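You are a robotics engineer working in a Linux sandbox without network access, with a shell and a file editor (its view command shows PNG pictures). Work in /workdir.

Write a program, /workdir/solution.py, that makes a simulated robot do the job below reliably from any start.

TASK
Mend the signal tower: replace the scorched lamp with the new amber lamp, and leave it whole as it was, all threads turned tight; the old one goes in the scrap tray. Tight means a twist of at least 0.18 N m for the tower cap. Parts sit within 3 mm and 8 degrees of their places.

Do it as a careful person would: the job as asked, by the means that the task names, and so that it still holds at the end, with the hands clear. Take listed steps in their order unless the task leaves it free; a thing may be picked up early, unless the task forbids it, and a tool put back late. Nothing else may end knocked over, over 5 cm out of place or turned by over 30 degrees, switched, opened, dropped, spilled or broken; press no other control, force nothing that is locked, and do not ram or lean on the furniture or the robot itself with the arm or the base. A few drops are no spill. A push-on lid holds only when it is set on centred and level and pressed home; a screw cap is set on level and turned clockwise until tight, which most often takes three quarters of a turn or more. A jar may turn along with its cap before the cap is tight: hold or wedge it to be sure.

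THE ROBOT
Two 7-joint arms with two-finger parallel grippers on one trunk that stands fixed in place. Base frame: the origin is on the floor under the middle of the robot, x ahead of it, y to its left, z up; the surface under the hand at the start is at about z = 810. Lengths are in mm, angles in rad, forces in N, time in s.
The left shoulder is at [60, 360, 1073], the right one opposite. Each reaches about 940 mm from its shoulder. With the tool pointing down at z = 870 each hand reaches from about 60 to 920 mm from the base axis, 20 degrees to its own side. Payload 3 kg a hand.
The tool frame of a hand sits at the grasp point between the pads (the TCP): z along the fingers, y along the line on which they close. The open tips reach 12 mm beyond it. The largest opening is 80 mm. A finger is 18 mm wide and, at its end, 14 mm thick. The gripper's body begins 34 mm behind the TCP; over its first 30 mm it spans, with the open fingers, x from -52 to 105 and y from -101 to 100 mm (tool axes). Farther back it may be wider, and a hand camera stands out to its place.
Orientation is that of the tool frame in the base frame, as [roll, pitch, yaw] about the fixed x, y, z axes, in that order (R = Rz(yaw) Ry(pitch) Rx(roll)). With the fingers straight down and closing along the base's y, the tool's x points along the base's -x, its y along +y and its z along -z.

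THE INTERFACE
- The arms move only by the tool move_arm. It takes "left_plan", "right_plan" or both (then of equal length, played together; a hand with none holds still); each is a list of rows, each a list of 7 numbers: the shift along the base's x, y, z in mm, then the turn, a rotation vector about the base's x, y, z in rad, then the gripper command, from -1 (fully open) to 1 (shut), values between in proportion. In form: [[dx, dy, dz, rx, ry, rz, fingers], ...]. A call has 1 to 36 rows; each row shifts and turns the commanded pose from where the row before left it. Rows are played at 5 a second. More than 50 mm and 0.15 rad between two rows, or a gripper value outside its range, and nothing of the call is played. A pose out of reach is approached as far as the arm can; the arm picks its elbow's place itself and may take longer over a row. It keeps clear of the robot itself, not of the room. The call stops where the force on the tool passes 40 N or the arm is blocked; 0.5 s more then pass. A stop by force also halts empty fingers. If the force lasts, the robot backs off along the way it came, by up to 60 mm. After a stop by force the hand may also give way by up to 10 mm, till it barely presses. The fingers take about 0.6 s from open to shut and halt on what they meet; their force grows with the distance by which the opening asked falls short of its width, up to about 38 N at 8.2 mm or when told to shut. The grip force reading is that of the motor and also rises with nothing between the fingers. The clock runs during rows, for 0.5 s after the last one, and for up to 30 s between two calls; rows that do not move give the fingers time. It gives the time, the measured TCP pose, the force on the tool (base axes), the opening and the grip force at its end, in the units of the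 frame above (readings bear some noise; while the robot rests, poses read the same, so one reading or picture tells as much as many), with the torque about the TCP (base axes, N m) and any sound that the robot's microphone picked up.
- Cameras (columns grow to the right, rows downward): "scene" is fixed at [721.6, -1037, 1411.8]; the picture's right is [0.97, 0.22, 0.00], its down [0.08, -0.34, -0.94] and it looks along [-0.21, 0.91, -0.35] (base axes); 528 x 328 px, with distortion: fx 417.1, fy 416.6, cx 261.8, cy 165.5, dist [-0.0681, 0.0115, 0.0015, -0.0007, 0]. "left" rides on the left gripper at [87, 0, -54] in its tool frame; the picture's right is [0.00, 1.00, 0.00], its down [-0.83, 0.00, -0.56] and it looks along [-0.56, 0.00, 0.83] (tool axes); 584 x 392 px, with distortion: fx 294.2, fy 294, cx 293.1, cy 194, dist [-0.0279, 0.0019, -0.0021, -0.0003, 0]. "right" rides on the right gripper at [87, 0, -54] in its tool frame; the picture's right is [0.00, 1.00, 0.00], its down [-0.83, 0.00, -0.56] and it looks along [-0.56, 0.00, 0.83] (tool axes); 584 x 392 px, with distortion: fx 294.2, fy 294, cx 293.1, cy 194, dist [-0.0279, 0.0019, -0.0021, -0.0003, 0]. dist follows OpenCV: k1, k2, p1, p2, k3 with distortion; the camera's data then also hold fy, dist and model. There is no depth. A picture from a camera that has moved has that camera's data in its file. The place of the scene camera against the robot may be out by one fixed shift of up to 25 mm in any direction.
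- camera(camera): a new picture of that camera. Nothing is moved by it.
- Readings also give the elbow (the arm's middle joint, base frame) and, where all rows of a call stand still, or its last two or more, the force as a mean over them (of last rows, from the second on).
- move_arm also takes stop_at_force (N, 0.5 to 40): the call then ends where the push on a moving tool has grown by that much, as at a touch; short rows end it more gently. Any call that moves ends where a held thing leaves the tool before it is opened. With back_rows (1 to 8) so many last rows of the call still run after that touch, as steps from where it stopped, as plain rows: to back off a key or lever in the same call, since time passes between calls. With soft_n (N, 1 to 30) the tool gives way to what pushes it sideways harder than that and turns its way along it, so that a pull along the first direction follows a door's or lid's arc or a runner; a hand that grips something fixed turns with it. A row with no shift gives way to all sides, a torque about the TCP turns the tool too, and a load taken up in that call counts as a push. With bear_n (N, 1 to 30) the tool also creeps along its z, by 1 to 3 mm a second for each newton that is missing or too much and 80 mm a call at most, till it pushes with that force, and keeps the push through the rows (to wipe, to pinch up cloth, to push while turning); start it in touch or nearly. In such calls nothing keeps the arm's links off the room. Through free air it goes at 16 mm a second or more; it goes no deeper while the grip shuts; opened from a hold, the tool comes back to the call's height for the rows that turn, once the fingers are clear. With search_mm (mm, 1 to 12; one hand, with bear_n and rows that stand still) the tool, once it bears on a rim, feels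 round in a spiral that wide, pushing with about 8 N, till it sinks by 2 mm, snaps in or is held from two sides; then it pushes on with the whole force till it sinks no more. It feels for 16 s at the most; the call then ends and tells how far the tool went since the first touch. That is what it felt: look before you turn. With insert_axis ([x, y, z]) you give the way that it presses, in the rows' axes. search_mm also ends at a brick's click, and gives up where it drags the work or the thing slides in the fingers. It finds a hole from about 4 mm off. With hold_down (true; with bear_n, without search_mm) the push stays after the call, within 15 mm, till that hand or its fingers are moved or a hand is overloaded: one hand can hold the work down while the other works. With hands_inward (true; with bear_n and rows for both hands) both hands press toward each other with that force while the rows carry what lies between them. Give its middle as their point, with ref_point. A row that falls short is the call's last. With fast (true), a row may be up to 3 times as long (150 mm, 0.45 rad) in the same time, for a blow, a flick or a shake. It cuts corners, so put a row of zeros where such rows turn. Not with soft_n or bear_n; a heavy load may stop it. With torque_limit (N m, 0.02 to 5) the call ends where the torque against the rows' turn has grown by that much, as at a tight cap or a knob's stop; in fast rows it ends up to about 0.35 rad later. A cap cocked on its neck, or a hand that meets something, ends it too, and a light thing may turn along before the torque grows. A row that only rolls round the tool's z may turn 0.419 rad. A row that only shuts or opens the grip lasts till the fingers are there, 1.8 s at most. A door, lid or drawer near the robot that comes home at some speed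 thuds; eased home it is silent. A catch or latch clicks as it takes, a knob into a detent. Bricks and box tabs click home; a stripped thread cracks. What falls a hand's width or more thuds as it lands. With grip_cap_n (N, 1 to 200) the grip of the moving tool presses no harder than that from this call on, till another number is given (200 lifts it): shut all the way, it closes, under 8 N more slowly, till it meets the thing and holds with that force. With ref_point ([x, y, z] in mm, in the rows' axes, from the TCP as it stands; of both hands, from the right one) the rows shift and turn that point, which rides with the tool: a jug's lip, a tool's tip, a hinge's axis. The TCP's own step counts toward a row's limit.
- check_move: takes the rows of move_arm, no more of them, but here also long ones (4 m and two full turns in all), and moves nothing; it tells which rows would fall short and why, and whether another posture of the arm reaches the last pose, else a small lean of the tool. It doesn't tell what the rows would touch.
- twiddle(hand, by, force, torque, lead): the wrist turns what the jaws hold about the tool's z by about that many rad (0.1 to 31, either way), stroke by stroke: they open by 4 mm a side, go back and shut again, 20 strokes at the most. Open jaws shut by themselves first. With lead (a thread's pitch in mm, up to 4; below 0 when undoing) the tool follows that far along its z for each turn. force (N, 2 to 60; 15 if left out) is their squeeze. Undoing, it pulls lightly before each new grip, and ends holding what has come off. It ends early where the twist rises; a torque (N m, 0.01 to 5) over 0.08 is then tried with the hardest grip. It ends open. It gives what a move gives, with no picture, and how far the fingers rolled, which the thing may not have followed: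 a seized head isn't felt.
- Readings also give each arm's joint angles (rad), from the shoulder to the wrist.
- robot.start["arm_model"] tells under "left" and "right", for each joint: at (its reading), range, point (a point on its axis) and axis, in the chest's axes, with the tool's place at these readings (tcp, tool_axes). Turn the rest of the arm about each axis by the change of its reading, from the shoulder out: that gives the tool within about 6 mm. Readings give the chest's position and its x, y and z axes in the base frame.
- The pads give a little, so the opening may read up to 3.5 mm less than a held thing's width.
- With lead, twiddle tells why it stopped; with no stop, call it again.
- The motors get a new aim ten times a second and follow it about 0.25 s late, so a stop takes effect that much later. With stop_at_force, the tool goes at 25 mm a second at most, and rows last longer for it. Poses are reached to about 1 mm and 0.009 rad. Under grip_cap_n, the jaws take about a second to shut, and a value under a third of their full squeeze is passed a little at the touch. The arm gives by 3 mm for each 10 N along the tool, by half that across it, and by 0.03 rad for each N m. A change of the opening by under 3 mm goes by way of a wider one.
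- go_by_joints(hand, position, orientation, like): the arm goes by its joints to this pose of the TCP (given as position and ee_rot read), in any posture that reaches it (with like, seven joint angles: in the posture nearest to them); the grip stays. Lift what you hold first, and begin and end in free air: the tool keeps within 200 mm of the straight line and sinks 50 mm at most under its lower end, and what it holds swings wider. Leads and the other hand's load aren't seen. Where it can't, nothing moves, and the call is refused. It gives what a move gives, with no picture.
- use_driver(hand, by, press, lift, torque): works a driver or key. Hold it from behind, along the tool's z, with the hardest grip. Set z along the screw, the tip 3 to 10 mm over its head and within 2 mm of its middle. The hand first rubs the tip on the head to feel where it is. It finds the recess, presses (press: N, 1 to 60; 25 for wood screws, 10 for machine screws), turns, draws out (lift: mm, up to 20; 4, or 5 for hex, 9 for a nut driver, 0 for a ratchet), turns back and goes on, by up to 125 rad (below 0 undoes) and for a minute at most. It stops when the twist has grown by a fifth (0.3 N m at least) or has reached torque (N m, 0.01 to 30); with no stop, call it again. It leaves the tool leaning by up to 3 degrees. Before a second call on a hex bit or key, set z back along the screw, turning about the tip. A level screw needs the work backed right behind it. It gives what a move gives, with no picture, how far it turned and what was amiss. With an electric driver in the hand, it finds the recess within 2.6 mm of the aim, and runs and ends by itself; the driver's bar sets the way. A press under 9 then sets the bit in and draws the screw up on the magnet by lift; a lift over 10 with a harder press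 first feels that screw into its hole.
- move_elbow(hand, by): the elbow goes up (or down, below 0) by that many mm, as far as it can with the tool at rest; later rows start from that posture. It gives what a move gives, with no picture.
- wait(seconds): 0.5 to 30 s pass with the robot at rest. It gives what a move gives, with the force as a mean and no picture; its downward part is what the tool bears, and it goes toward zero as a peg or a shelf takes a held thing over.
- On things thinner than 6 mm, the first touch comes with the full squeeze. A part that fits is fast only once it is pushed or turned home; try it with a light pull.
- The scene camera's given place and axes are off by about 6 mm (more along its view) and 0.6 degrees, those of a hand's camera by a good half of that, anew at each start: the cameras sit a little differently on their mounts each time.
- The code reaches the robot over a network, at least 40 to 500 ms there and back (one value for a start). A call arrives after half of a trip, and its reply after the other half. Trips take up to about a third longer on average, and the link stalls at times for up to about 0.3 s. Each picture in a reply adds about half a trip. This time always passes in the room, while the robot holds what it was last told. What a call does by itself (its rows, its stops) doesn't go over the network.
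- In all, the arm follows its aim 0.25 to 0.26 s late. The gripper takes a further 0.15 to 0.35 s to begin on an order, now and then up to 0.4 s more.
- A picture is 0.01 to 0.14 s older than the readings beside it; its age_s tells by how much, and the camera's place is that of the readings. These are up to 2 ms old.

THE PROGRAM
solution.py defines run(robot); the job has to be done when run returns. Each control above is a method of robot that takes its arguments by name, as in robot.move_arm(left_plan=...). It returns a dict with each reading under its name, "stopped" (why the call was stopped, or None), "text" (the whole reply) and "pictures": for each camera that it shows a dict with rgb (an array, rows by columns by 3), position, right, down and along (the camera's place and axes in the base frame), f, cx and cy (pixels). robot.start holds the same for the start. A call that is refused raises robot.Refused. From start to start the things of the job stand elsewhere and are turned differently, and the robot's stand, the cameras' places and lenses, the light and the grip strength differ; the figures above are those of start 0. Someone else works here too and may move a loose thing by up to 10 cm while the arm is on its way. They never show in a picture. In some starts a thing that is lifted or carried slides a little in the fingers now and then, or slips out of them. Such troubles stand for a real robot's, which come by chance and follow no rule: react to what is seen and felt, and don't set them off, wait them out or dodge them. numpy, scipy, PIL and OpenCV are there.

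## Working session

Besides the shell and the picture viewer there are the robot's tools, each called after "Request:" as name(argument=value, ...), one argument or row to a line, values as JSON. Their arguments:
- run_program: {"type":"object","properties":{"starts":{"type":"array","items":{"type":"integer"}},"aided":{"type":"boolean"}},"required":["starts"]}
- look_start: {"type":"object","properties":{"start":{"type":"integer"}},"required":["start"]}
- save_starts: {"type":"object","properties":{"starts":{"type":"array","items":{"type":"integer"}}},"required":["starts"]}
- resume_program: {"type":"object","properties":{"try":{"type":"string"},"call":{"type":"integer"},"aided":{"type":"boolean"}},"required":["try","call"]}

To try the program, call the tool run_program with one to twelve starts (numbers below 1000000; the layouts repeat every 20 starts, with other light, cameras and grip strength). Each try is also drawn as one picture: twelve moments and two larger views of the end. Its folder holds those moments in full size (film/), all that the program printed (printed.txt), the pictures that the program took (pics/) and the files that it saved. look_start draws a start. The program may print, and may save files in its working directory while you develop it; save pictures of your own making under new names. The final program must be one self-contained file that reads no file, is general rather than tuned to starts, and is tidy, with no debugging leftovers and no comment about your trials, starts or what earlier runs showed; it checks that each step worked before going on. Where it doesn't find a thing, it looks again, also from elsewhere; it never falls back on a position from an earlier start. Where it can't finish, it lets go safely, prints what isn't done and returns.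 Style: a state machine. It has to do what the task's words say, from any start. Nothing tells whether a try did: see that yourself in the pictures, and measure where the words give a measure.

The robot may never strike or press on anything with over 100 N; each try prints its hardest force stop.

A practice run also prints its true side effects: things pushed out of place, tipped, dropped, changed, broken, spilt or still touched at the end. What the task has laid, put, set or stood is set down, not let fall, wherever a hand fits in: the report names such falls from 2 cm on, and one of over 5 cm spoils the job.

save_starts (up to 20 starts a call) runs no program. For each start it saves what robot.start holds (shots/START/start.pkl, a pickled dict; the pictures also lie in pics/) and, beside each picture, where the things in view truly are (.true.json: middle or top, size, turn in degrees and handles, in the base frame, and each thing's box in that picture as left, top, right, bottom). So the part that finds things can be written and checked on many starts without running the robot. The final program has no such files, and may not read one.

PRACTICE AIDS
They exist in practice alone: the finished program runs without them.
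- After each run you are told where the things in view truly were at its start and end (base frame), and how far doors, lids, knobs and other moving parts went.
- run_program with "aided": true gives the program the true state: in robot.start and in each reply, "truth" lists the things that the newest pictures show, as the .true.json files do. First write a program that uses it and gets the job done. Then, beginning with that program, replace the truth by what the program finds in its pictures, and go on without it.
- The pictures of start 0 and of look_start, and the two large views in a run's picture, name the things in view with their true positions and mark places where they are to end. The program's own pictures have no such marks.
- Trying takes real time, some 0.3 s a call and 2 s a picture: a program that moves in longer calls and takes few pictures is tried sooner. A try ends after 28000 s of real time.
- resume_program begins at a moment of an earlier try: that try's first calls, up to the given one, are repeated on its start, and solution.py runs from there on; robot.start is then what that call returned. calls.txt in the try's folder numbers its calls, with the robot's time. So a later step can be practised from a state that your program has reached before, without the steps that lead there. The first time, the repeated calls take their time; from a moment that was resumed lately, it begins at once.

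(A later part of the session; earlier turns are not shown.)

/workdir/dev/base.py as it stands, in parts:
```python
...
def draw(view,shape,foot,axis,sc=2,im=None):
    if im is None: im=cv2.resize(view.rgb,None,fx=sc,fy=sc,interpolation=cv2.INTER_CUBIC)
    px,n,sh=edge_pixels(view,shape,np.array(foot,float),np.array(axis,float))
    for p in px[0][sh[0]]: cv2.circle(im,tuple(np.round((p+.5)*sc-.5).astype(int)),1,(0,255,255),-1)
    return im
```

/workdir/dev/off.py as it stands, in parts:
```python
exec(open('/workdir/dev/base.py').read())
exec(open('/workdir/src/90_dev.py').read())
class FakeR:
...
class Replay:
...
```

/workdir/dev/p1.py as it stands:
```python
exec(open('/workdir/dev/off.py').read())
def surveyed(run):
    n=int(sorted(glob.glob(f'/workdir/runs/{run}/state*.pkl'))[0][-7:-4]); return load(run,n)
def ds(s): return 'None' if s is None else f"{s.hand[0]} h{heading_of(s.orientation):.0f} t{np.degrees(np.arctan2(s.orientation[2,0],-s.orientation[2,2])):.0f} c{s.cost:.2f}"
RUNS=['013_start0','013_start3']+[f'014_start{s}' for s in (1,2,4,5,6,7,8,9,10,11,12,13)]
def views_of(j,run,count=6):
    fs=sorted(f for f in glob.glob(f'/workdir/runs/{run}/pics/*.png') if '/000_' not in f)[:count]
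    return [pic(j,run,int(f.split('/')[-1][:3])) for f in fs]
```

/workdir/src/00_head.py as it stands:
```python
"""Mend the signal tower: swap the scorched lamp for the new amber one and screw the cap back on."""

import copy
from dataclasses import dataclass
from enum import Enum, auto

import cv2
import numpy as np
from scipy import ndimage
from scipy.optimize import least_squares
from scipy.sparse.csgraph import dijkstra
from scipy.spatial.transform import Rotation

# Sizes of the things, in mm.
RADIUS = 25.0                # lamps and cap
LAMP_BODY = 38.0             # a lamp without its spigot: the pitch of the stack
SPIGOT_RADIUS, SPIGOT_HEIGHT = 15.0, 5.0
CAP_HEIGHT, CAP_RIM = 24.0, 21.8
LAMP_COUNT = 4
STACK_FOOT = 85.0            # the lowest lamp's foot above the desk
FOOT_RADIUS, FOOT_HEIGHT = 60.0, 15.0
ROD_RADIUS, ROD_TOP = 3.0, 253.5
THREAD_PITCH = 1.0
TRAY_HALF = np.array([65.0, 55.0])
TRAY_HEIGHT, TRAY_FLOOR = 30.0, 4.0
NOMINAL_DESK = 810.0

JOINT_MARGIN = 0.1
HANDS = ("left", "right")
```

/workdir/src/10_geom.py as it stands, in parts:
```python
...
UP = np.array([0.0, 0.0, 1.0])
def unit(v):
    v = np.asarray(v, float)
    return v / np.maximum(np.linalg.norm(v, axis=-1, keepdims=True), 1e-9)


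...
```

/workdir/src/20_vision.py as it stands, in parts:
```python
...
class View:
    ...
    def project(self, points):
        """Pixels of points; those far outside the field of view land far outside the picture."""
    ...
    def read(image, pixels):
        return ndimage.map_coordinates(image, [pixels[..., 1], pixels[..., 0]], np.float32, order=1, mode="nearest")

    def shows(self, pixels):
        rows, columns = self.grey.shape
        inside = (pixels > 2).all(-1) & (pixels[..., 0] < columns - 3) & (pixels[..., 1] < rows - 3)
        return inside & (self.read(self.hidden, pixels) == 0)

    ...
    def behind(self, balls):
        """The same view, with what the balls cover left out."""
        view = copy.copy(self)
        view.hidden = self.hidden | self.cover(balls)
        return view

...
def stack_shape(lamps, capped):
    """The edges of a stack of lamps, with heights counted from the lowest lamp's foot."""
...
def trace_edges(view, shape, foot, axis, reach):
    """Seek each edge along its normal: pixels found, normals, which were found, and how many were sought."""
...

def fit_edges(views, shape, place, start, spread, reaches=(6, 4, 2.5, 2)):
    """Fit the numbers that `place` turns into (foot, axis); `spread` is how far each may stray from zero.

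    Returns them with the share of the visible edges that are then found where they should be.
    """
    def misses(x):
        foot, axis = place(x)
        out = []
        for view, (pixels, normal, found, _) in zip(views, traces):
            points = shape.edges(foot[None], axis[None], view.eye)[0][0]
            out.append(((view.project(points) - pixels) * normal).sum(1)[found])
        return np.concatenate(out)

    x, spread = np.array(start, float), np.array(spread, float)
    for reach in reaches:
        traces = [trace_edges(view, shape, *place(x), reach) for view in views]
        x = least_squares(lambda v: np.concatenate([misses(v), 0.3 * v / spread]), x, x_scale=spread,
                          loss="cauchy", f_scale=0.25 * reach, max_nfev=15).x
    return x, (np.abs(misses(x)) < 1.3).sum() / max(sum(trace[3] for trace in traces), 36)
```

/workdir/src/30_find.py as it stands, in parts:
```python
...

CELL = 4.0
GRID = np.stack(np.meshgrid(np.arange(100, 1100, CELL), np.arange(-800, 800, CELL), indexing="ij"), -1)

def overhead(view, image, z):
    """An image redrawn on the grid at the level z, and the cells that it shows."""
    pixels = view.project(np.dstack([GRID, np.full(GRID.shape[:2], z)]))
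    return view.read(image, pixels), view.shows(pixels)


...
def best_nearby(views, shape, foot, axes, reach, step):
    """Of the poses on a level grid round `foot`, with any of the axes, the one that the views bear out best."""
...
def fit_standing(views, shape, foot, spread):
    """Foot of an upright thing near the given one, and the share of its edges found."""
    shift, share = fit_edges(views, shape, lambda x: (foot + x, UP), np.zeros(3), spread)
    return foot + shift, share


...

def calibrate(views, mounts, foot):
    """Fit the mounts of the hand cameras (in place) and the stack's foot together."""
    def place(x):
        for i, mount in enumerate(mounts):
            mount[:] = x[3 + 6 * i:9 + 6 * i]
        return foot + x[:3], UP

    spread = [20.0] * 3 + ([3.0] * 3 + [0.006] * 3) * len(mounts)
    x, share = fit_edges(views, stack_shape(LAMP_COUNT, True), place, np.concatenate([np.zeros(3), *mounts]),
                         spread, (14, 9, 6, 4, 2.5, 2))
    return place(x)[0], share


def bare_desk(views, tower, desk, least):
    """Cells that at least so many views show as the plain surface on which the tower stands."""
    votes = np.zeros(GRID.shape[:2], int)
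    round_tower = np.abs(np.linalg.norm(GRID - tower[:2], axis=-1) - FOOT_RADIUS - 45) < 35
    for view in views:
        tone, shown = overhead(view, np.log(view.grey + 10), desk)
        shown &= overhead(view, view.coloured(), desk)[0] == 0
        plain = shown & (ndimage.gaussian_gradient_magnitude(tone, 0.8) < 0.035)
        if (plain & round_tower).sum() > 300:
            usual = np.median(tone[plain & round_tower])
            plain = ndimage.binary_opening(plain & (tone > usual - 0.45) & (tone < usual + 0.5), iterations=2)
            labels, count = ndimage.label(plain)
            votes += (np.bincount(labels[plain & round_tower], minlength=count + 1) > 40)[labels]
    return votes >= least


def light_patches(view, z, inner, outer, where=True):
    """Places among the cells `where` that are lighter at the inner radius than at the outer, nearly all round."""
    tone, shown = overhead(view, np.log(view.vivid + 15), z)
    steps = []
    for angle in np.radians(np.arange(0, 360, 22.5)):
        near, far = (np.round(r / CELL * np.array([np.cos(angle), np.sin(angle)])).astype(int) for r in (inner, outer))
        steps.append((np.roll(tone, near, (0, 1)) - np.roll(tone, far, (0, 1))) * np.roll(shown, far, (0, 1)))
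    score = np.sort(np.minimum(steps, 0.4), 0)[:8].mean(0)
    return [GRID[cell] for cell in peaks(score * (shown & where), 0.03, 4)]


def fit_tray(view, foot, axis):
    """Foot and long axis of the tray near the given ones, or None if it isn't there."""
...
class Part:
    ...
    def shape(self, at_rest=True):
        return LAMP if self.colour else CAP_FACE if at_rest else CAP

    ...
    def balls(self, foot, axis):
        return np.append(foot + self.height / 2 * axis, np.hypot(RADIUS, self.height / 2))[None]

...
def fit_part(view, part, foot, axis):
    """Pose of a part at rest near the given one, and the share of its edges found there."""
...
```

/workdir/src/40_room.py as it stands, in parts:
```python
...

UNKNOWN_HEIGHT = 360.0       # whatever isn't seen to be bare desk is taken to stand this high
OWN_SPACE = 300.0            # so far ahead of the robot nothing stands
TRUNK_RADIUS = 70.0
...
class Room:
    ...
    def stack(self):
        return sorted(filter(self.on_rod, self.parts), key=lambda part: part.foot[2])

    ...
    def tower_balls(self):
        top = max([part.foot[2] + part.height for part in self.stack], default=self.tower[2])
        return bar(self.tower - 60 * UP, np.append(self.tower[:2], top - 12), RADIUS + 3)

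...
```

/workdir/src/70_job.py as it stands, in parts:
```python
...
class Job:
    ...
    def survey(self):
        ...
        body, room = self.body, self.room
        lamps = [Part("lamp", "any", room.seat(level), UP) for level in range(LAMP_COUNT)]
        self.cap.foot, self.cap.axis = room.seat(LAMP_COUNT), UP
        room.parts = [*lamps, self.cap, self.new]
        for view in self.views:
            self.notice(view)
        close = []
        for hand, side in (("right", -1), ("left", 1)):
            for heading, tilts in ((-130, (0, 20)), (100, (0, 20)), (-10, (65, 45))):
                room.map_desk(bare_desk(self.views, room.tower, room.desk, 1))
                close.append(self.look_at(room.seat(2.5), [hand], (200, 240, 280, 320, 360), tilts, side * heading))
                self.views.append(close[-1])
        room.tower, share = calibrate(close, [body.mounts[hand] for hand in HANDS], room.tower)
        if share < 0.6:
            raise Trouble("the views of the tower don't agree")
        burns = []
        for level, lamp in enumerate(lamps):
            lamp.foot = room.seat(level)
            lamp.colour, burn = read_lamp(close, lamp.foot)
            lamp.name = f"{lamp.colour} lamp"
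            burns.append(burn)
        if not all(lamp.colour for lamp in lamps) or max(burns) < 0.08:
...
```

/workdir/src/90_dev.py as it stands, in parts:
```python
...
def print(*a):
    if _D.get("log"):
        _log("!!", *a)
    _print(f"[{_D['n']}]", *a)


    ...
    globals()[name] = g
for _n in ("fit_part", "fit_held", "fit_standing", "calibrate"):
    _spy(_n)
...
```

```bash
cd /workdir; python3 - <<'EOF'
p='src/30_find.py'; s=open(p).read()
s=s.replace("(ndimage.gaussian_gradient_magnitude(tone, 0.8) < 0.035)","(ndimage.gaussian_gradient_magnitude(tone, 0.8) < 0.05)")
s=s.replace("(tone > usual - 0.45)","(tone > usual - 0.72)")
s=s.replace('''def light_patches(''','''def low_clutter(views, desk):
    """Cells whose pattern is the same in the views from all sides when they are redrawn at a low level."""
    def local(values):
        return ndimage.gaussian_filter(values, 3.0)

    best = np.zeros(GRID.shape[:2])
    for z in desk + np.arange(0, LOW_HEIGHT - 10, 3.0):
        patterns = []
        for view in views:
            tone, shown = overhead(view, cv2.GaussianBlur(np.log(view.grey + 10), (0, 0), 1.0), z)
            detail = (tone - ndimage.gaussian_filter(tone, 1.5)) * shown
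            patterns.append((view.eye, detail / np.sqrt(local(detail ** 2) + 0.015 ** 2), shown))
        likeness, pairs = 0, 0
        for (eye_a, a, shown_a), (eye_b, b, shown_b) in combinations(patterns, 2):
            if np.linalg.norm(eye_a - eye_b) > 70:
                likeness, pairs = likeness + local(a * b), pairs + local(1.0 * (shown_a & shown_b))
        best = np.maximum(best, likeness / (pairs + 0.5))
    return best


def light_patches(''')
open(p,'w').write(s)
p='src/00_head.py'; s=open(p).read()
s=s.replace("from enum import Enum, auto\n","from enum import Enum, auto\nfrom itertools import combinations\n")
s=s.replace("NOMINAL_DESK = 810.0\n","NOMINAL_DESK = 810.0\nLOW_HEIGHT = 45.0            # flat clutter, such as a keyboard\nUNKNOWN_HEIGHT = 360.0       # whatever is not seen to be bare desk or flat is taken to stand this high\n")
open(p,'w').write(s)
p='src/40_room.py'; s=open(p).read()
s=s.replace("UNKNOWN_HEIGHT = 360.0       # whatever isn't seen to be bare desk is taken to stand this high\n","")
open(p,'w').write(s)
EOF
cat > dev/t.py <<'EOF'
exec(open('/workdir/dev/p1.py').read())
ims=[]
for run in RUNS[:12]:
    j=surveyed(run); r=j.room; V=views_of(j,run)
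    V=[v.behind(np.vstack([r.tower_balls(),j.new.balls(j.new.foot,UP)])) for v in V]
    t=time.time(); s=low_clutter(V,r.desk); b=bare_desk(V,r.tower,r.desk,2)
    d=GRID-r.tower[:2]; pc=(d[...,0]>178)&(d[...,0]<560)&(d[...,1]>98)&(d[...,1]<198)
    print(run,'%.1fs'%(time.time()-t),'pc max %.2f'%s[pc].max(),'bare in pc',(b&pc).sum())
    im=np.dstack([b*120,np.clip(s,0,1)*255,(s>.45)*255]).astype(np.uint8); im[pc^ndimage.binary_erosion(pc)]=255
    i,k=((r.tower[:2]-GRID[0,0])/CELL).astype(int)
    im=np.pad(im,((0,50),(50,50),(0,0)))[i-70:i+110,k+50-150:k+50+130][::-1,::-1]
    ims.append(cv2.resize(im,None,fx=1.2,fy=1.2))
cv2.imwrite('dev/m.png',np.vstack([np.hstack(ims[i:i+4]) for i in range(0,12,4)]))
EOF
python3 dev/t.py | cut -c5-
```

```text
013_start0 7.0s pc max 0.92 bare in pc 0
013_start3 6.5s pc max 0.98 bare in pc 0
014_start1 7.1s pc max 0.79 bare in pc 0
014_start2 5.9s pc max 0.53 bare in pc 0
014_start4 6.5s pc max 0.75 bare in pc 0
014_start5 7.0s pc max 0.58 bare in pc 0
014_start6 7.4s pc max 0.78 bare in pc 0
014_start7 6.6s pc max 0.87 bare in pc 0
014_start8 7.1s pc max 0.81 bare in pc 0
014_start9 6.6s pc max 0.76 bare in pc 0
014_start10 7.6s pc max 0.90 bare in pc 0
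014_start11 7.3s pc max 0.82 bare in pc 0
```

View /workdir/dev/m.png

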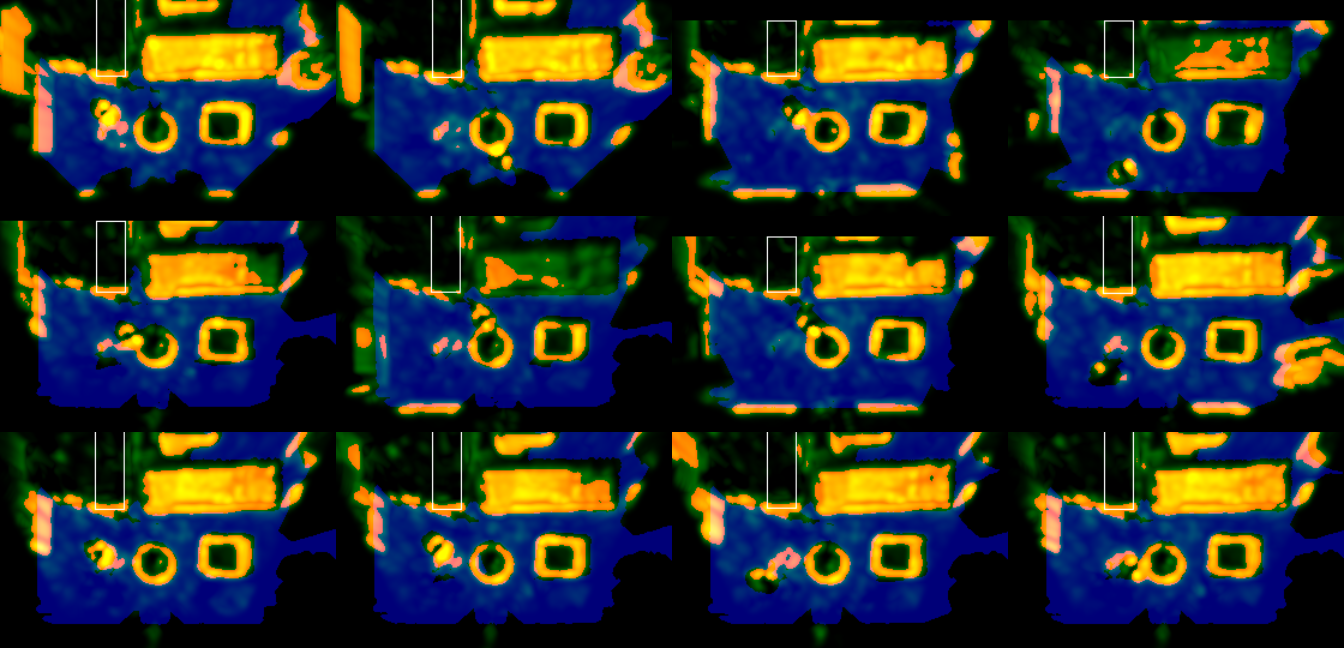

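```bash
cd /workdir; cat > dev/t.py <<'EOF'
exec(open('/workdir/dev/p1.py').read())
def local(values): return ndimage.gaussian_filter(values, 3.0)
for run in ('014_start5','014_start2','014_start7'):
    j=surveyed(run); r=j.room; V=views_of(j,run)
    print({h:(m*[1,1,1,1e3,1e3,1e3]).round(1).tolist() for h,m in j.body.mounts.items()})
    V=[v.behind(np.vstack([r.tower_balls(),j.new.balls(j.new.foot,UP)])) for v in V]
    xs=r.tower[0]+np.arange(180,310,2.); ys=r.tower[1]+np.arange(-150,30,2.)
    def pat(v,z,d=(0,0)):
        P=np.stack(np.meshgrid(xs+d[0],ys+d[1],[z],indexing='ij'),-1)[:,:,0]; px=v.project(P)
        t=v.read(cv2.GaussianBlur(np.log(v.grey+10),(0,0),1.),px); return t-ndimage.gaussian_filter(t,3),v.shows(px)
    ref=1
    for k in range(6):
        if k==ref: continue
        best=(0,)
        for z in (832,):
            a,sa=pat(V[ref],z)
            for dx in range(-8,9):
                for dy in range(-8,9):
                    b,sb=pat(V[k],z,(dx,dy)); m=sa&sb
                    if m.sum()>500: best=max(best,(round(float(np.corrcoef(a[m],b[m])[0,1]),2),z,dx,dy))
        print(run,k,best)
EOF
python3 dev/t.py | cut -c5-
```

```text
{'left': [2.7, -0.2, 2.2, 1.7, -0.1, 2.2], 'right': [2.0, 5.3, -0.4, 9.2, -4.3, -14.3], 'scene': [0.0, 0.0, 0.0, 0.0, 0.0, 0.0]}
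014_start5 0 (0.88, 832, -8, 3)
014_start5 2 (0.82, 832, 2, 3)
014_start5 3 (0.9, 832, -5, 0)
014_start5 4 (0.88, 832, -4, 0)
014_start5 5 (0.84, 832, -6, 1)
{'left': [-2.7, -0.7, 5.2, 1.7, 3.5, 1.1], 'right': [-1.8, 1.9, 4.0, 0.1, 12.4, 18.1], 'scene': [0.0, 0.0, 0.0, 0.0, 0.0, 0.0]}
014_start2 0 (0,)
014_start2 2 (0,)
014_start2 3 (0,)
014_start2 4 (0,)
014_start2 5 (0,)
{'left': [-1.5, 1.2, -9.9, -6.8, -9.9, 7.1], 'right': [4.0, -3.2, -1.4, -2.7, 5.1, -1.1], 'scene': [0.0, 0.0, 0.0, 0.0, 0.0, 0.0]}
014_start7 0 (0.91, 832, 1, -1)
014_start7 2 (0.88, 832, 0, 0)
014_start7 3 (0.96, 832, 0, 0)
014_start7 4 (0.93, 832, 1, -1)
014_start7 5 (0.91, 832, -1, 1)
```

```bash
cd /workdir; cat > dev/t.py <<'EOF'
exec(open('/workdir/dev/p1.py').read())
def calib(views, mounts, foot, w, wt):
    def place(x):
        for i, mount in enumerate(mounts): mount[:] = x[3 + 6 * i:9 + 6 * i]
        return foot + x[:3], UP
    spread = [20.0] * 3 + ([3.0/wt] * 3 + [0.006/w] * 3) * len(mounts)
    x, share = fit_edges(views, stack_shape(LAMP_COUNT, True), place, np.concatenate([np.zeros(3), *mounts]), spread, (4, 2.5, 2))
    return place(x)[0], share
def local(values): return ndimage.gaussian_filter(values, 3.0)
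def kb(V,r,tw):
    xs=tw[0]+np.arange(180,310,4.); ys=tw[1]+np.arange(-250,30,4.); best=0
    for z in tw[2]-85+np.arange(12,33,3):
        P=np.stack(np.meshgrid(xs,ys,[z],indexing='ij'),-1)[:,:,0]; L=[]
        for v in V:
            px=v.project(P); t=v.read(v.lg,px); L.append((t-ndimage.gaussian_filter(t,1.5),v.shows(px)))
        c=[np.corrcoef(a[sa&sb],b[sa&sb])[0,1] for (a,sa),(b,sb) in combinations(L,2) if (sa&sb).sum()>200]
        best=max(best,np.mean(c))
    return best
res={}
for run in RUNS:
    j=surveyed(run); r=j.room; V0=views_of(j,run)
    for v in V0: v.lg=cv2.GaussianBlur(np.log(v.grey+10),(0,0),1.)
    V=[v.behind(r.tower_balls()) for v in V0]
    true=np.append(np.round(r.tower[:2],-1),895); line=run
    for w,wt in ((1,1),(5,3),(12,5),(30,5)):
        tw,sh=calib(V0,[j.body.mounts[h] for h in HANDS],r.tower,w,wt)
        m=np.array([j.body.mounts[h] for h in HANDS])
        res.setdefault((w,wt),[]).append([np.linalg.norm((tw-true)[:2]),abs(tw[2]-895),sh,kb(V,r,tw),np.sqrt((m[:,:3]**2).mean()),1e3*np.sqrt((m[:,3:]**2).mean())])
for k,v in res.items():
    v=np.array(v); print(k,'mean',v.mean(0).round(2).tolist(),'kb',v[:,3].round(2).tolist())
EOF
python3 dev/t.py
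```

```text
[0] (1, 1) mean [0.44, 0.38, 0.83, 0.75, 3.11, 5.22] kb [0.91, 0.89, 0.82, 0.38, 0.69, 0.31, 0.79, 0.87, 0.84, 0.76, 0.82, 0.85, 0.77, 0.79]
[0] (5, 3) mean [0.44, 0.38, 0.83, 0.76, 3.1, 5.07] kb [0.92, 0.89, 0.84, 0.41, 0.67, 0.32, 0.8, 0.88, 0.85, 0.76, 0.83, 0.86, 0.8, 0.78]
[0] (12, 5) mean [0.44, 0.38, 0.83, 0.76, 3.09, 4.98] kb [0.92, 0.89, 0.86, 0.42, 0.65, 0.33, 0.8, 0.88, 0.86, 0.75, 0.83, 0.86, 0.83, 0.79]
[0] (30, 5) mean [0.44, 0.38, 0.83, 0.76, 3.09, 5.01] kb [0.91, 0.88, 0.86, 0.4, 0.6, 0.33, 0.8, 0.88, 0.86, 0.74, 0.82, 0.86, 0.84, 0.79]
```

```bash
cd /workdir; cat > dev/t.py <<'EOF'
exec(open('/workdir/dev/p1.py').read())
ims=[]
for run in ('014_start5','014_start2','014_start7'):
    j=surveyed(run); r=j.room; V=views_of(j,run); sh=stack_shape(4,True)
    am=j.new.foot
    for v in V:
        f,s=fit_standing([v],sh,r.tower,[5,5,5])
        a=fit_part(v,j.new,j.new.foot,UP); t=fit_tray(v,*r.tray)
        print(run,v.eye-r.tower,'tower',f-r.tower,'%.2f'%s,'amber',a[0]-am,'%.2f'%a[2],'tray',t and t[0]-r.tray[0], 'f',v.focal)
    if run=='014_start5': ims=[draw(v,sh,r.tower,UP,2)[:,330:830] for v in V[:3]]
Image.fromarray(np.hstack(ims)).save('dev/m.png')
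EOF
python3 dev/t.py | cut -c9-
```

```text
start5 [-61.3  51.9 280.4] tower [1.4 0.8 2.9] 0.71 amber [-1.7  1.4 -0. ] 1.00 tray [-0.1 -0.9  0. ] f [294.2 294. ]
start5 [ -22.8 -117.8  351.7] tower [-0.4 -0.5  4. ] 0.78 amber [ 1.4 -0.5 -0. ] 0.97 tray None f [294.2 294. ]
start5 [-130.9   -5.3  249.1] tower [-0.3  0.2  0.7] 0.91 amber [1.9 2.1 0. ] 0.27 tray [ 5.6 -0.3  0. ] f [294.2 294. ]
start5 [-67.5 -56.  273.5] tower [-0.1 -0.2 -0.2] 0.84 amber [-0.8  0.1  0. ] 0.25 tray None f [294.2 294. ]
start5 [-12.1  81.4 273.2] tower [ 0.  -0.1 -0.1] 0.85 amber [ 0. -0. -0.] 0.98 tray None f [294.2 294. ]
start5 [-126.2   -6.1  248.2] tower [-0.2  0.   0. ] 0.90 amber [0.5 0.8 0. ] 0.23 tray [-0.  0.  0.] f [294.2 294. ]
start2 [ -6.2  18.6 292.2] tower [ 0.2 -0.4 -0.3] 1.00 amber [ 5.8  2.1 -0. ] 0.58 tray [-0.5  0.2  0. ] f [294.2 294. ]
start2 [ 10.8  -9.  292. ] tower [-0.3  1.7 -0.6] 0.97 amber [-0.8  0.9 -0. ] 0.97 tray None f [294.2 294. ]
start2 [-129.3    2.3  246.5] tower [ 0. -0.  0.] 0.92 amber [ 2.6  2.5 -0. ] 0.28 tray [-4.5 -0.7  0. ] f [294.2 294. ]
start2 [-67.1 -54.  270.3] tower [ 0.   0.1 -0.3] 0.89 amber [-0.  0. -0.] 1.00 tray None f [294.2 294. ]
start2 [-18.5  83.2 270.7] tower [0.  0.  0.1] 0.88 amber [0. 0. 0.] 0.00 tray None f [294.2 294. ]
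start2 [-126.7    2.3  244.7] tower [-0.1  0.1  0.1] 0.93 amber [-0.4  0.4  0. ] 0.25 tray [ 0. -0.  0.] f [294.2 294. ]
start7 [-62.7  65.7 274.7] tower [ 0.1 -0.3  0. ] 0.89 amber [0. 0. 0.] 0.00 tray [ 0.8 -1.7  0. ] f [294.2 294. ]
start7 [-15.3 -82.9 274.5] tower [ 0.   0.  -0.2] 0.83 amber [-0.3 -0.3 -0. ] 0.95 tray None f [294.2 294. ]
start7 [-120.9    2.1  253.1] tower [ 0.  -0.2  0.3] 0.92 amber [-0.1 -0.5  0. ] 0.00 tray [ 1.  -0.6  0. ] f [294.2 294. ]
start7 [-64.9 -53.8 283.3] tower [-0.   0.2 -0.5] 0.90 amber [-0.  0. -0.] 0.99 tray None f [294.2 294. ]
start7 [-16.9 112.7 319.7] tower [ 0.1  0.1 -0.5] 0.86 amber [0. 0. 0.] 0.00 tray None f [294.2 294. ]
start7 [-129.2    8.3  257.2] tower [-0.4  0.3  0.2] 0.92 amber [-0.6  0.5  0. ] 0.00 tray [0. 0. 0.] f [294.2 294. ]
```

View /workdir/dev/m.png

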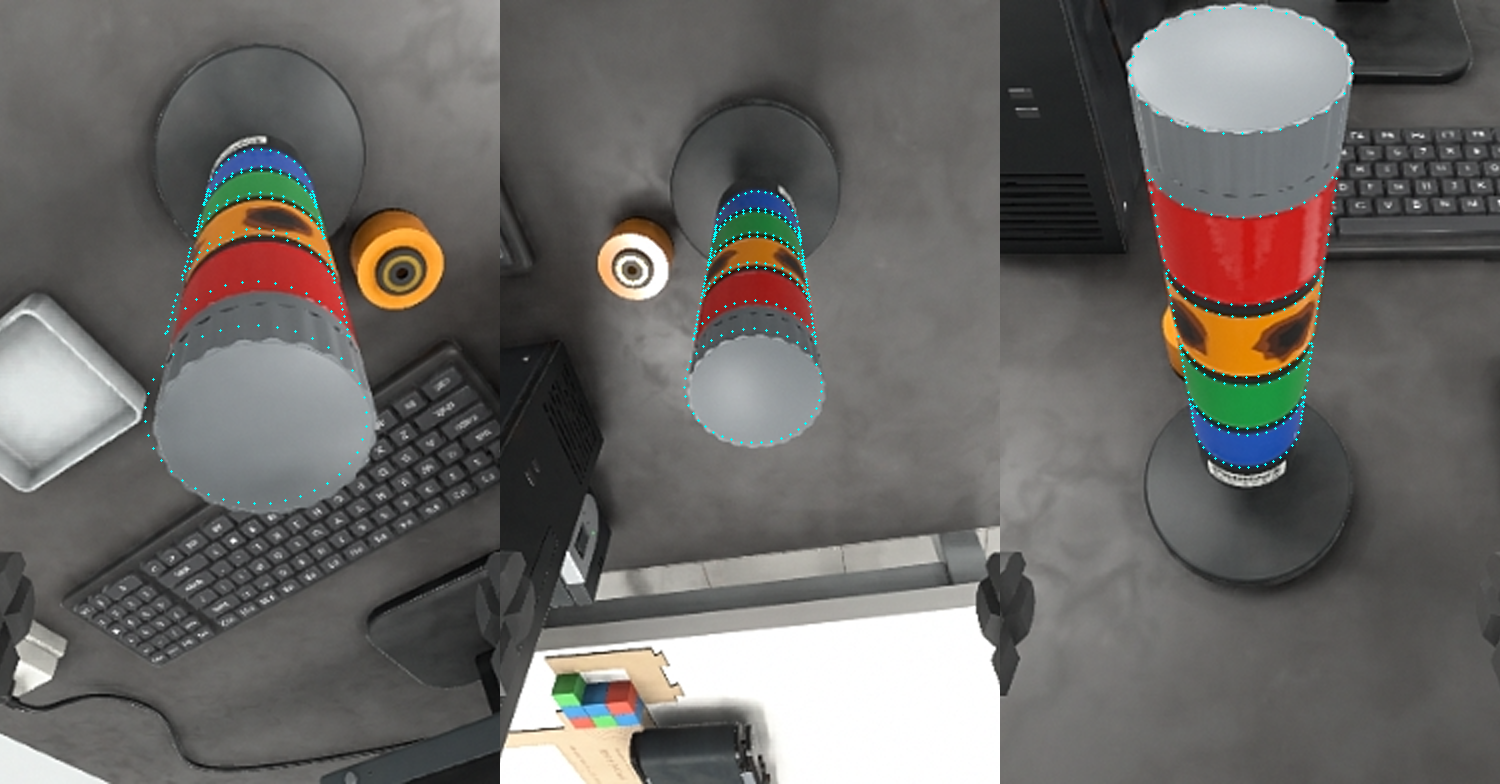

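```bash
cd /workdir; python3 - <<'EOF'
p='src/20_vision.py'; s=open(p).read()
s=s.replace('''def fit_edges(views, shape, place, start, spread, reaches=(6, 4, 2.5, 2)):
    """Fit the numbers that `place` turns into (foot, axis); `spread` is how far each may stray from zero.

    Returns them with the share of the visible edges that are then found where they should be.
    """''','''def fit_edges(views, shape, place, start, spread, reaches=(6, 4, 2.5, 2), first=None):
    """Fit the numbers that `place` turns into (foot, axis); `spread` is how far each may stray from zero.

    `first` holds the edges traced in each view for the first round, where they are known already.
    Returns the numbers with the share of the visible edges that are then found where they should be.
    """''')
s=s.replace('''        traces = [trace_edges(view, shape, *place(x), reach) for view in views]
''','''        traces, first = first or [trace_edges(view, shape, *place(x), reach) for view in views], None
''')
open(p,'w').write(s)
p='src/30_find.py'; s=open(p).read()
old=s[s.index("    spread = [20.0] * 3 +"):s.index("def bare_desk")]
new='''    shape, traces = stack_shape(LAMP_COUNT, True), []
    for view in views:
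        fits = [fit_standing([view], shape, best_nearby([view], shape, foot + z * UP, [UP], 18, 1.5)[0], [5, 5, 5])
                for z in (-8, 0, 8)]
        traces.append(trace_edges(view, shape, max(fits, key=lambda fit: fit[1])[0], UP, 3))
    spread = [20.0] * 3 + ([1.0] * 3 + [0.001] * 3) * len(mounts)
    x, share = fit_edges(views, shape, place, np.concatenate([np.zeros(3), *mounts]), spread, (12, 5, 3, 2), traces)
    return place(x)[0], share


'''
s=s.replace(old,new)
open(p,'w').write(s)
p='src/70_job.py'; s=open(p).read()
s=s.replace("((-130, (0, 20)), (100, (0, 20)), (-10, (65, 45)))","((-130, (0, 55)), (100, (0, 55)), (-10, (65, 50)))")
open(p,'w').write(s)
EOF
cat > dev/t.py <<'EOF'
exec(open('/workdir/dev/p1.py').read())
ims=[]
for run in RUNS:
    j=surveyed(run); r=j.room; V0=views_of(j,run)
    true=np.append(np.round(r.tower[:2],-1),895)
    for h in HANDS: j.body.mounts[h][:]=0
    t=time.time(); tw,sh=calibrate(V0,[j.body.mounts[h] for h in HANDS],true+[7,-7,0]); t=time.time()-t
    V=[v.behind(np.vstack([r.tower_balls(),j.new.balls(j.new.foot,UP)])) for v in V0]
    s=low_clutter(V,tw[2]-85); d=GRID-r.tower[:2]; kb=(d[...,0]>190)&(d[...,0]<300)&(d[...,1]>-200)&(d[...,1]<20)
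    print(run,tw-true,'%.2f %.0fs'%(sh,t),[(j.body.mounts[h]*[1,1,1,1e3,1e3,1e3]).round(0).astype(int).tolist() for h in HANDS],'kb %.2f'%np.percentile(s[kb],10))
EOF
python3 dev/t.py | cut -c9-
```

```text
start0 [-0.   0.2  0.8] 0.88 17s [[0, 4, -2, -5, 1, 0], [3, -4, 1, -3, 0, -4]] kb 0.72
start3 [-0.3 -0.8  0.1] 0.82 19s [[-1, -2, -5, -3, 2, -9], [-2, 0, -5, 0, -1, -6]] kb 0.74
start1 [0.3 0.3 0.2] 0.88 15s [[0, -2, 4, 1, 4, -6], [-2, 1, -10, -6, -7, -1]] kb 0.67
start2 [-0.  -0.9  0.1] 0.87 13s [[-3, -1, 5, 2, 3, 1], [-2, 2, 4, 0, 12, 18]] kb 0.34
start4 [-0.2  0.4  0.2] 0.82 15s [[-2, -1, -5, 1, -3, 2], [-1, -2, 1, -6, 3, 11]] kb 0.67
start5 [ 0.2 -0.6 -0.2] 0.76 14s [[3, 0, 2, 2, 0, 2], [-2, 1, 0, -3, 13, -19]] kb 0.35
start6 [0.6 0.2 0.3] 0.87 14s [[-2, 2, 3, -1, 4, -5], [-1, 2, -4, 1, 0, -10]] kb 0.63
start7 [-0.3 -0.   0.8] 0.88 11s [[-2, 1, -10, -7, -10, 7], [4, -3, -1, -3, 5, -1]] kb 0.71
start8 [-0.5 -0.2 -0. ] 0.83 14s [[-4, 4, 4, -5, 5, 0], [-1, -2, -4, -5, -2, -10]] kb 0.69
start9 [-0.1  0.4  0.3] 0.83 13s [[0, 2, -1, 2, -1, 1], [-2, -5, -1, -4, 2, 3]] kb 0.67
start10 [0.  0.3 0.3] 0.82 13s [[4, 0, 6, 0, -4, 1], [-3, -3, 10, -9, 5, -1]] kb 0.63
start11 [-0.2  0.1  0.4] 0.85 13s [[-1, 2, 1, -7, 1, 5], [-1, -2, 1, 0, 0, -3]] kb 0.67
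start12 [-0.1  0.   1.4] 0.79 13s [[1, 5, 0, 2, -1, -1], [-1, -3, -1, 2, -4, -9]] kb 0.47
start13 [ 0.1 -0.1  1.4] 0.80 12s [[6, 2, 0, 3, 0, 1], [2, 1, -4, 0, 4, 1]] kb 0.65
```

```bash
cd /workdir; head -12 runs/014_start5/log.txt | cut -c1-150; python3 - <<'EOF'
exec(open('/workdir/dev/p1.py').read())
for run in ('014_start5','014_start2'):
    R=Replay(run)
    for n,a,r in R.q[:14]:
        if n=='camera':
            p=r['pictures'][a['camera']]; print('  C',p['position'],p['along'],p['right'],p.get('age_s'))
        else: print(n,r['t'],r['right_position'],r['right_ee_rot'], np.round(a.get('position',0),1))
EOF
```

```text
[  0    0s] FIND 
[  0   14s] SURVEY  standing:0.87
[  0   19s]    parts: new lamp [727.2 105.2 810. ] err [ 3.2 -3.8  0.5] tilt 0.0/0 tray [ 653.6 -156.4  810. ] part:0.72
[  0   20s]    parts: new lamp [727.2 105.2 810. ] err [ 3.2 -3.8  0.5] tilt 0.0/0 tray [ 648.1 -149.9  810. ]
[  0   26s]   go look from right h140 t0 cost 0.94
[  1   32s]   J left [ 360.   414.2 1272.9] dq 0.00 [-0.04, -0.76, -0.08, 2.23, -0.06, 1.67, -0.1] 
[  2   35s]   J right [ 595.    77.  1152.2] dq 0.05 [0.64, 0.45, 0.06, 1.24, -0.02, 1.45, 1.4] 
[  3   36s]   J right [ 630.3   77.  1116.8] dq 0.05 [0.62, 0.56, 0.05, 1.14, -0.02, 1.43, 1.36] 
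[  5   38s]   C right
[  5   44s]   go look from right h-100 t0 cost 1.11
[  6   49s]   J right [ 623.8   42.6 1188.9] dq 0.02 [0.6, 0.49, 0.02, 1.09, -0.0, 1.57, -0.77] 
[  8   52s]   C right
[0] go_by_joints 7.3 [630.4, -249.0, 1240.1] [-3.142, 0.0, 3.141] [ 360.   414.2 1272.9]
[0] go_by_joints 10.2 [595.2, 76.6, 1151.5] [-3.142, -0.002, 2.442] [ 595.    77.  1152.2]
[0] go_by_joints 11.3 [630.4, 76.8, 1117.4] [-3.141, -0.003, 2.444] [ 630.3   77.  1116.8]
[0] wait 12.6 [630.3, 76.8, 1117.1] [3.14, -0.001, 2.444] 0
[0]   C [ 564.5  132.4 1171.9] [ 0.4 -0.4 -0.8] [0.6 0.8 0. ] 0.039
[0] go_by_joints 18.4 [624.1, 42.7, 1188.9] [3.14, 0.005, -1.747] [ 623.8   42.6 1188.9]
[0] wait 19.6 [623.8, 42.7, 1188.9] [3.14, 0.004, -1.747] 0
[0]   C [ 608.7  -42.9 1243.2] [ 0.1  0.6 -0.8] [-1.   0.2  0. ] 0.043
[0] go_by_joints 22.6 [587.8, 43.3, 1224.4] [3.14, 0.003, -1.749] [ 588.1   43.3 1224.6]
[0] go_by_joints 24.8 [616.2, 14.8, 1142.5] [-2.665, -0.608, -1.358] [ 616.    14.1 1142.6]
[0] go_by_joints 26.9 [514.9, 76.0, 1043.8] [3.135, -1.133, 0.009] [ 515.2   76.4 1043.6]
[0] wait 28.1 [515.4, 75.9, 1043.7] [3.138, -1.131, 0.003] 0
[0]   C [ 504.1   76.1 1146.2] [ 0.5 -0.  -0.9] [ 0. -1.  0.] 0.033
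[0] go_by_joints 31.6 [515.2, 75.6, 1094.2] [3.136, -1.129, 0.005] [ 515.1   76.  1094.1]
[0] go_by_joints 6.7 [595.3, -255.8, 1319.4] [3.141, 0.0, -3.141] [ 360.2  414.  1273.2]
[0] go_by_joints 9.8 [735.8, -11.6, 1110.0] [-3.14, -0.344, 1.747] [ 735.9  -12.2 1109.7]
[0] wait 11.1 [735.8, -11.6, 1109.6] [-3.141, -0.346, 1.749] 0
[0]   C [ 725.1   50.8 1190.7] [ 0.  -0.2 -1. ] [ 1.   0.2 -0. ] 0.065
[0] go_by_joints 18.4 [657.5, 57.3, 1145.3] [-3.141, -0.349, -0.7] [ 658.    57.5 1145.1]
[0] go_by_joints 19.8 [693.4, 57.1, 1109.1] [-3.141, -0.349, -0.7] [ 693.3   57.5 1109.7]
[0] wait 21.1 [693.2, 57.5, 1109.6] [-3.14, -0.349, -0.7] 0
[0]   C [ 741.8   16.9 1190.5] [-0.2  0.2 -1. ] [-0.6 -0.8  0. ] 0.091
[0] go_by_joints 24.4 [658.4, 57.7, 1145.7] [-3.14, -0.351, -0.702] [ 658.1   57.6 1145.9]
[0] go_by_joints 26.4 [692.1, 10.7, 1123.1] [-3.002, -0.922, -0.653] [ 691.8   11.1 1122.6]
[0] go_by_joints 28.4 [611.3, 29.5, 1044.0] [3.135, -1.136, 0.003] [ 611.9   29.3 1043.9]
[0] wait 29.7 [611.7, 29.3, 1043.9] [3.135, -1.134, 0.002] 0
[0]   C [ 600.3   29.6 1146. ] [ 0.5 -0.  -0.9] [-0. -1.  0.] 0.08
[0] go_by_joints 34.0 [589.4, -332.4, 1228.5] [-2.361, -0.448, -2.161] [ 589.7 -331.7 1228.8]
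```

```bash
cd /workdir; cat > dev/t.py <<'EOF'
exec(open('/workdir/dev/p1.py').read())
run='014_start5'; j=surveyed(run); r=j.room; V=views_of(j,run)[:3]; sh=stack_shape(4,True)
m=j.body.mounts['right']; m[:]=0; true=np.array([630,80,895.]); ims=[]
for v in V:
    out=[]
    for z in (-8,0,8):
        f,s=fit_standing([v], sh, best_nearby([v], sh, true + z * UP, [UP], 18, 1.5)[0], [5, 5, 5]); out.append((s,f))
    print([(round(s,2),f-true) for s,f in out])
    ims.append(draw(v,sh,max(out,key=lambda o:o[0])[1],UP,2)[:600,380:800])
rng=np.random.default_rng(0)
for k in range(12):
    def place(x): m[:]=x; return true,UP
    x,s=fit_edges(V,sh,place,rng.normal(0,1,6)*[3,3,3,.005,.005,.005],[1,1,1,.001,.001,.001],(14,9,6,4,2.5,2))
    print(round(s,2),x*[1,1,1,1e3,1e3,1e3])
Image.fromarray(np.hstack(ims)).save('dev/m.png')
EOF
python3 dev/t.py | cut -c4-
```

```text
 [(np.float64(0.88), array([-1. ,  1.2,  0. ])), (np.float64(0.88), array([-1. ,  1.2,  0. ])), (np.float64(0.88), array([-1. ,  1.2,  0. ]))]
 [(np.float64(0.85), array([ 0.1, -2.3, -0.5])), (np.float64(0.85), array([ 0.1, -2.3, -0.5])), (np.float64(0.85), array([ 0.1, -2.3, -0.5]))]
 [(np.float64(0.9), array([3.1, 0.2, 2.3])), (np.float64(0.9), array([3.1, 0.2, 2.3])), (np.float64(0.9), array([3.1, 0.2, 2.3]))]
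 0.65 [-0.1  5.2 -1.   7.6  1.8 -5.2]
 0.65 [-0.1  5.2 -1.   7.6  1.8 -5.3]
 0.7 [-0.7  0.1 -1.5 -9.8  4.3 -4.8]
 0.65 [-0.1  5.2 -1.   7.7  1.8 -5.2]
 0.66 [-0.1  5.2 -1.   7.7  1.8 -5.2]
 0.65 [-0.1  5.2 -1.   7.6  1.8 -5.2]
 0.66 [-0.1  5.2 -1.   7.6  2.  -5.1]
 0.65 [-0.1  5.2 -1.   7.6  1.8 -5.3]
 0.65 [-0.1  5.2 -1.   7.6  1.8 -5.3]
 0.65 [-0.1  5.2 -1.   7.6  1.8 -5.3]
 0.65 [-0.1  5.2 -1.   7.7  1.8 -5.2]
 0.65 [-0.1  5.2 -1.   7.6  1.8 -5.3]
```

View /workdir/dev/m.png

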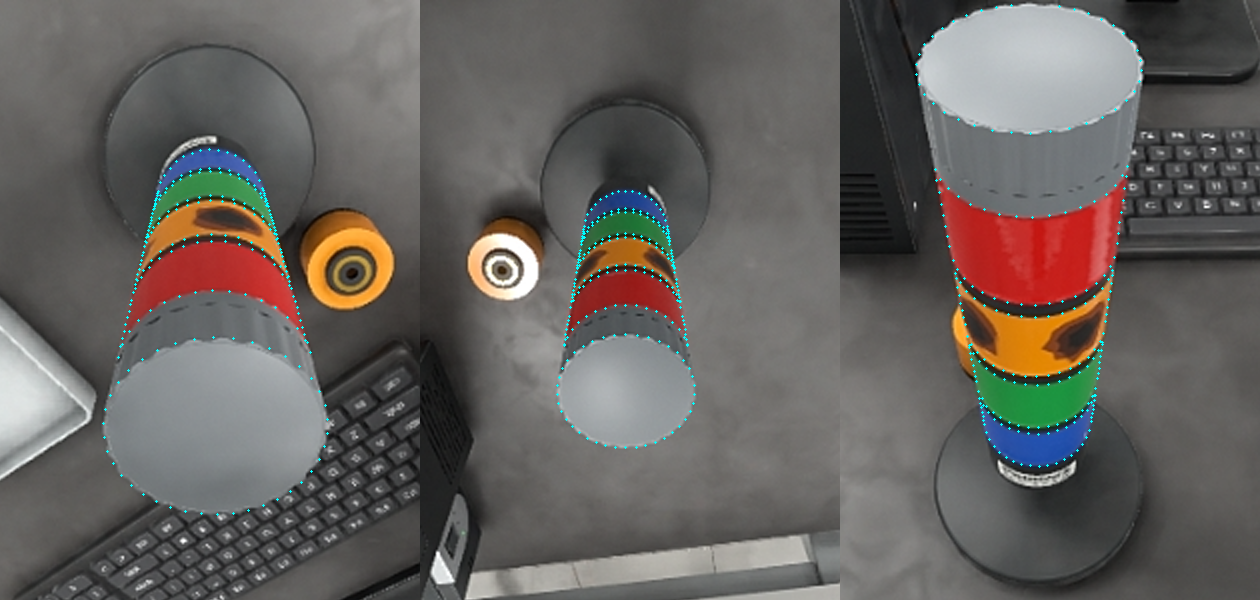

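```bash
cd /workdir; python3 - <<'EOF'
p='src/20_vision.py'; s=open(p).read()
s=s.replace('''reaches=(6, 4, 2.5, 2), first=None):''','''reaches=(6, 4, 2.5, 2)):''')
s=s.replace('''    `first` holds the edges traced in each view for the first round, where they are known already.
    Returns the numbers with''','''    Returns them with''')
s=s.replace('''        traces, first = first or [trace_edges(view, shape, *place(x), reach) for view in views], None
''','''        traces = [trace_edges(view, shape, *place(x), reach) for view in views]
''')
open(p,'w').write(s)
p='src/30_find.py'; s=open(p).read()
old=s[s.index("def calibrate("):s.index("def bare_desk")]
new='''def calibrate(views, mounts, foot):
    """Foot of the whole tower, or None. The cameras' mounts are corrected (in place) so that the views agree on it."""
    shape, height, seen = stack_shape(LAMP_COUNT, True), 3 * LAMP_BODY, []
    for view in views:
        near = best_nearby([view], shape, foot, [UP], 18, 2)[0]

        def place(x):
            axis = unit([x[3], x[4], 1])
            return near + x[:3] + height * (UP - axis), axis

        x, share = fit_edges([view], shape, place, np.zeros(5), [5, 5, 5, 0.01, 0.01], (9, 6, 4, 2.5, 2))
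        if share > 0.65:
            seen.append((view, (near + x[:3] + height * UP - view.eye) @ view.axes, place(x)[1] @ view.axes))
    if len(seen) < len(views) - 1:
        return None

    def misses(x):
        for mount, values in zip(mounts, x[3:].reshape(-1, 6)):
            mount[:] = values
        out = [mount / MOUNT_ERROR for mount in mounts]
        for view, point, axis in seen:
            out += [(view.eye + view.axes @ point - height * UP - x[:3]) / 0.8, (view.axes @ axis - UP) / 0.004]
        return np.concatenate(out)

    x = least_squares(misses, np.concatenate([foot, *mounts]), x_scale="jac").x
    return x[:3] if np.abs(misses(x)).max() < 6 else None


'''
s=s.replace(old,new)
s=s.replace("CELL = 4.0\n","MOUNT_ERROR = np.array([3.0, 3.0, 4.0, 0.005, 0.005, 0.005])\nCELL = 4.0\n")
open(p,'w').write(s)
p='src/70_job.py'; s=open(p).read()
s=s.replace('''        room.tower, share = calibrate(close, [body.mounts[hand] for hand in HANDS], room.tower)
        if share < 0.6:''','''        room.tower = calibrate(close, [body.mounts[hand] for hand in HANDS], room.tower)
        if room.tower is None:''')
open(p,'w').write(s)
p='src/90_dev.py'; s=open(p).read()
s=s.replace(', "calibrate"):','):')
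open(p,'w').write(s)
EOF
cat > dev/t.py <<'EOF'
exec(open('/workdir/dev/p1.py').read())
_ls=least_squares
def least_squares(*a,**k):
    global LAST
    LAST=_ls(*a,**k); return LAST
for run in RUNS:
    j=surveyed(run); r=j.room; V0=views_of(j,run)
    true=np.append(np.round(r.tower[:2],-1),895)
    for h in HANDS: j.body.mounts[h][:]=0
    t=time.time(); tw=calibrate(V0,[j.body.mounts[h] for h in HANDS],true+[7,-7,0]); t=time.time()-t
    res=LAST.fun[12:].reshape(-1,6)
    if tw is None: print(run,'fail',res); continue
    V=[v.behind(np.vstack([r.tower_balls(),j.new.balls(j.new.foot,UP)])) for v in V0]
    s=low_clutter(V,tw[2]-85); d=GRID-r.tower[:2]; kb=(d[...,0]>190)&(d[...,0]<300)&(d[...,1]>-200)&(d[...,1]<20)
    print(run,tw-true,'%.0fs'%(t),len(res),'rms',np.sqrt((res[:,:3]**2).mean()).round(2),np.sqrt((res[:,3:5]**2).mean()).round(2),[(j.body.mounts[h]*[1,1,1,1e3,1e3,1e3]).round(0).astype(int).tolist() for h in HANDS],'kb %.2f'%np.percentile(s[kb],10))
EOF
python3 dev/t.py | cut -c9-
```

```text
start0 [0.2 0.2 0.5] 3s 6 rms 0.23 0.53 [[0, 4, -2, -4, 2, 0], [3, -3, 1, -2, 0, -2]] kb 0.74
start3 [ 0.1 -0.7 -0. ] 4s 6 rms 0.48 0.65 [[0, -2, -5, -3, 1, -4], [-1, 1, -4, 1, -3, -3]] kb 0.71
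start1 [-0.   0.2  0.4] 3s 6 rms 0.41 0.55 [[0, -2, 4, 1, 3, -3], [-3, 2, -10, -1, -1, 3]] kb 0.60
start2 [ 0.  -0.5  0.7] 3s 6 rms 0.44 0.41 [[-2, -1, 4, 1, 2, 0], [1, 1, 3, 0, 0, -1]] kb 0.67
start4 [-0.2  0.3  0.4] 3s 6 rms 0.38 0.52 [[-2, -1, -5, 1, -3, 1], [-1, -1, 1, -4, 4, 2]] kb 0.70
start5 [ 0.2 -0.3  0.7] 3s 6 rms 0.57 0.4 [[3, 0, 1, 1, 0, 1], [0, 2, -1, -4, 1, -3]] kb 0.70
start6 [0.3 0.2 0.4] 4s 6 rms 0.41 0.43 [[-2, 2, 2, -1, 3, -3], [-1, 2, -5, 1, 3, -2]] kb 0.69
start7 [-0.   0.1  0.3] 4s 6 rms 0.31 0.52 [[-2, 2, -9, -5, -6, 3], [4, -3, -1, -3, 4, -1]] kb 0.69
start8 [-0.4 -0.2  0.3] 4s 6 rms 0.36 0.61 [[-4, 4, 3, -5, 3, 1], [-1, -1, -4, -3, -2, -6]] kb 0.71
start9 [-0.1  0.4  0.6] 4s 6 rms 0.35 0.41 [[0, 2, -2, 0, -1, 0], [-3, -4, -1, -1, 5, -1]] kb 0.70
start10 [-0.3  0.3  1.1] 5s 6 rms 0.37 0.42 [[3, 1, 5, 0, -3, 0], [-3, -2, 9, -6, 2, -1]] kb 0.70
start11 [-0.2  0.1  0.4] 5s 6 rms 0.31 0.49 [[-1, 2, 0, -6, 1, 2], [-1, -2, 1, 1, -1, 0]] kb 0.69
start12 [-0.1  0.1  0.4] 4s 6 rms 0.46 0.37 [[1, 4, -3, -5, 0, -2], [-1, -3, -1, 1, -3, -3]] kb 0.67
start13 [ 0.2 -0.2  0.8] 4s 6 rms 0.36 0.38 [[5, 1, 1, 3, 2, -1], [2, 1, -4, -1, 3, 1]] kb 0.67
```

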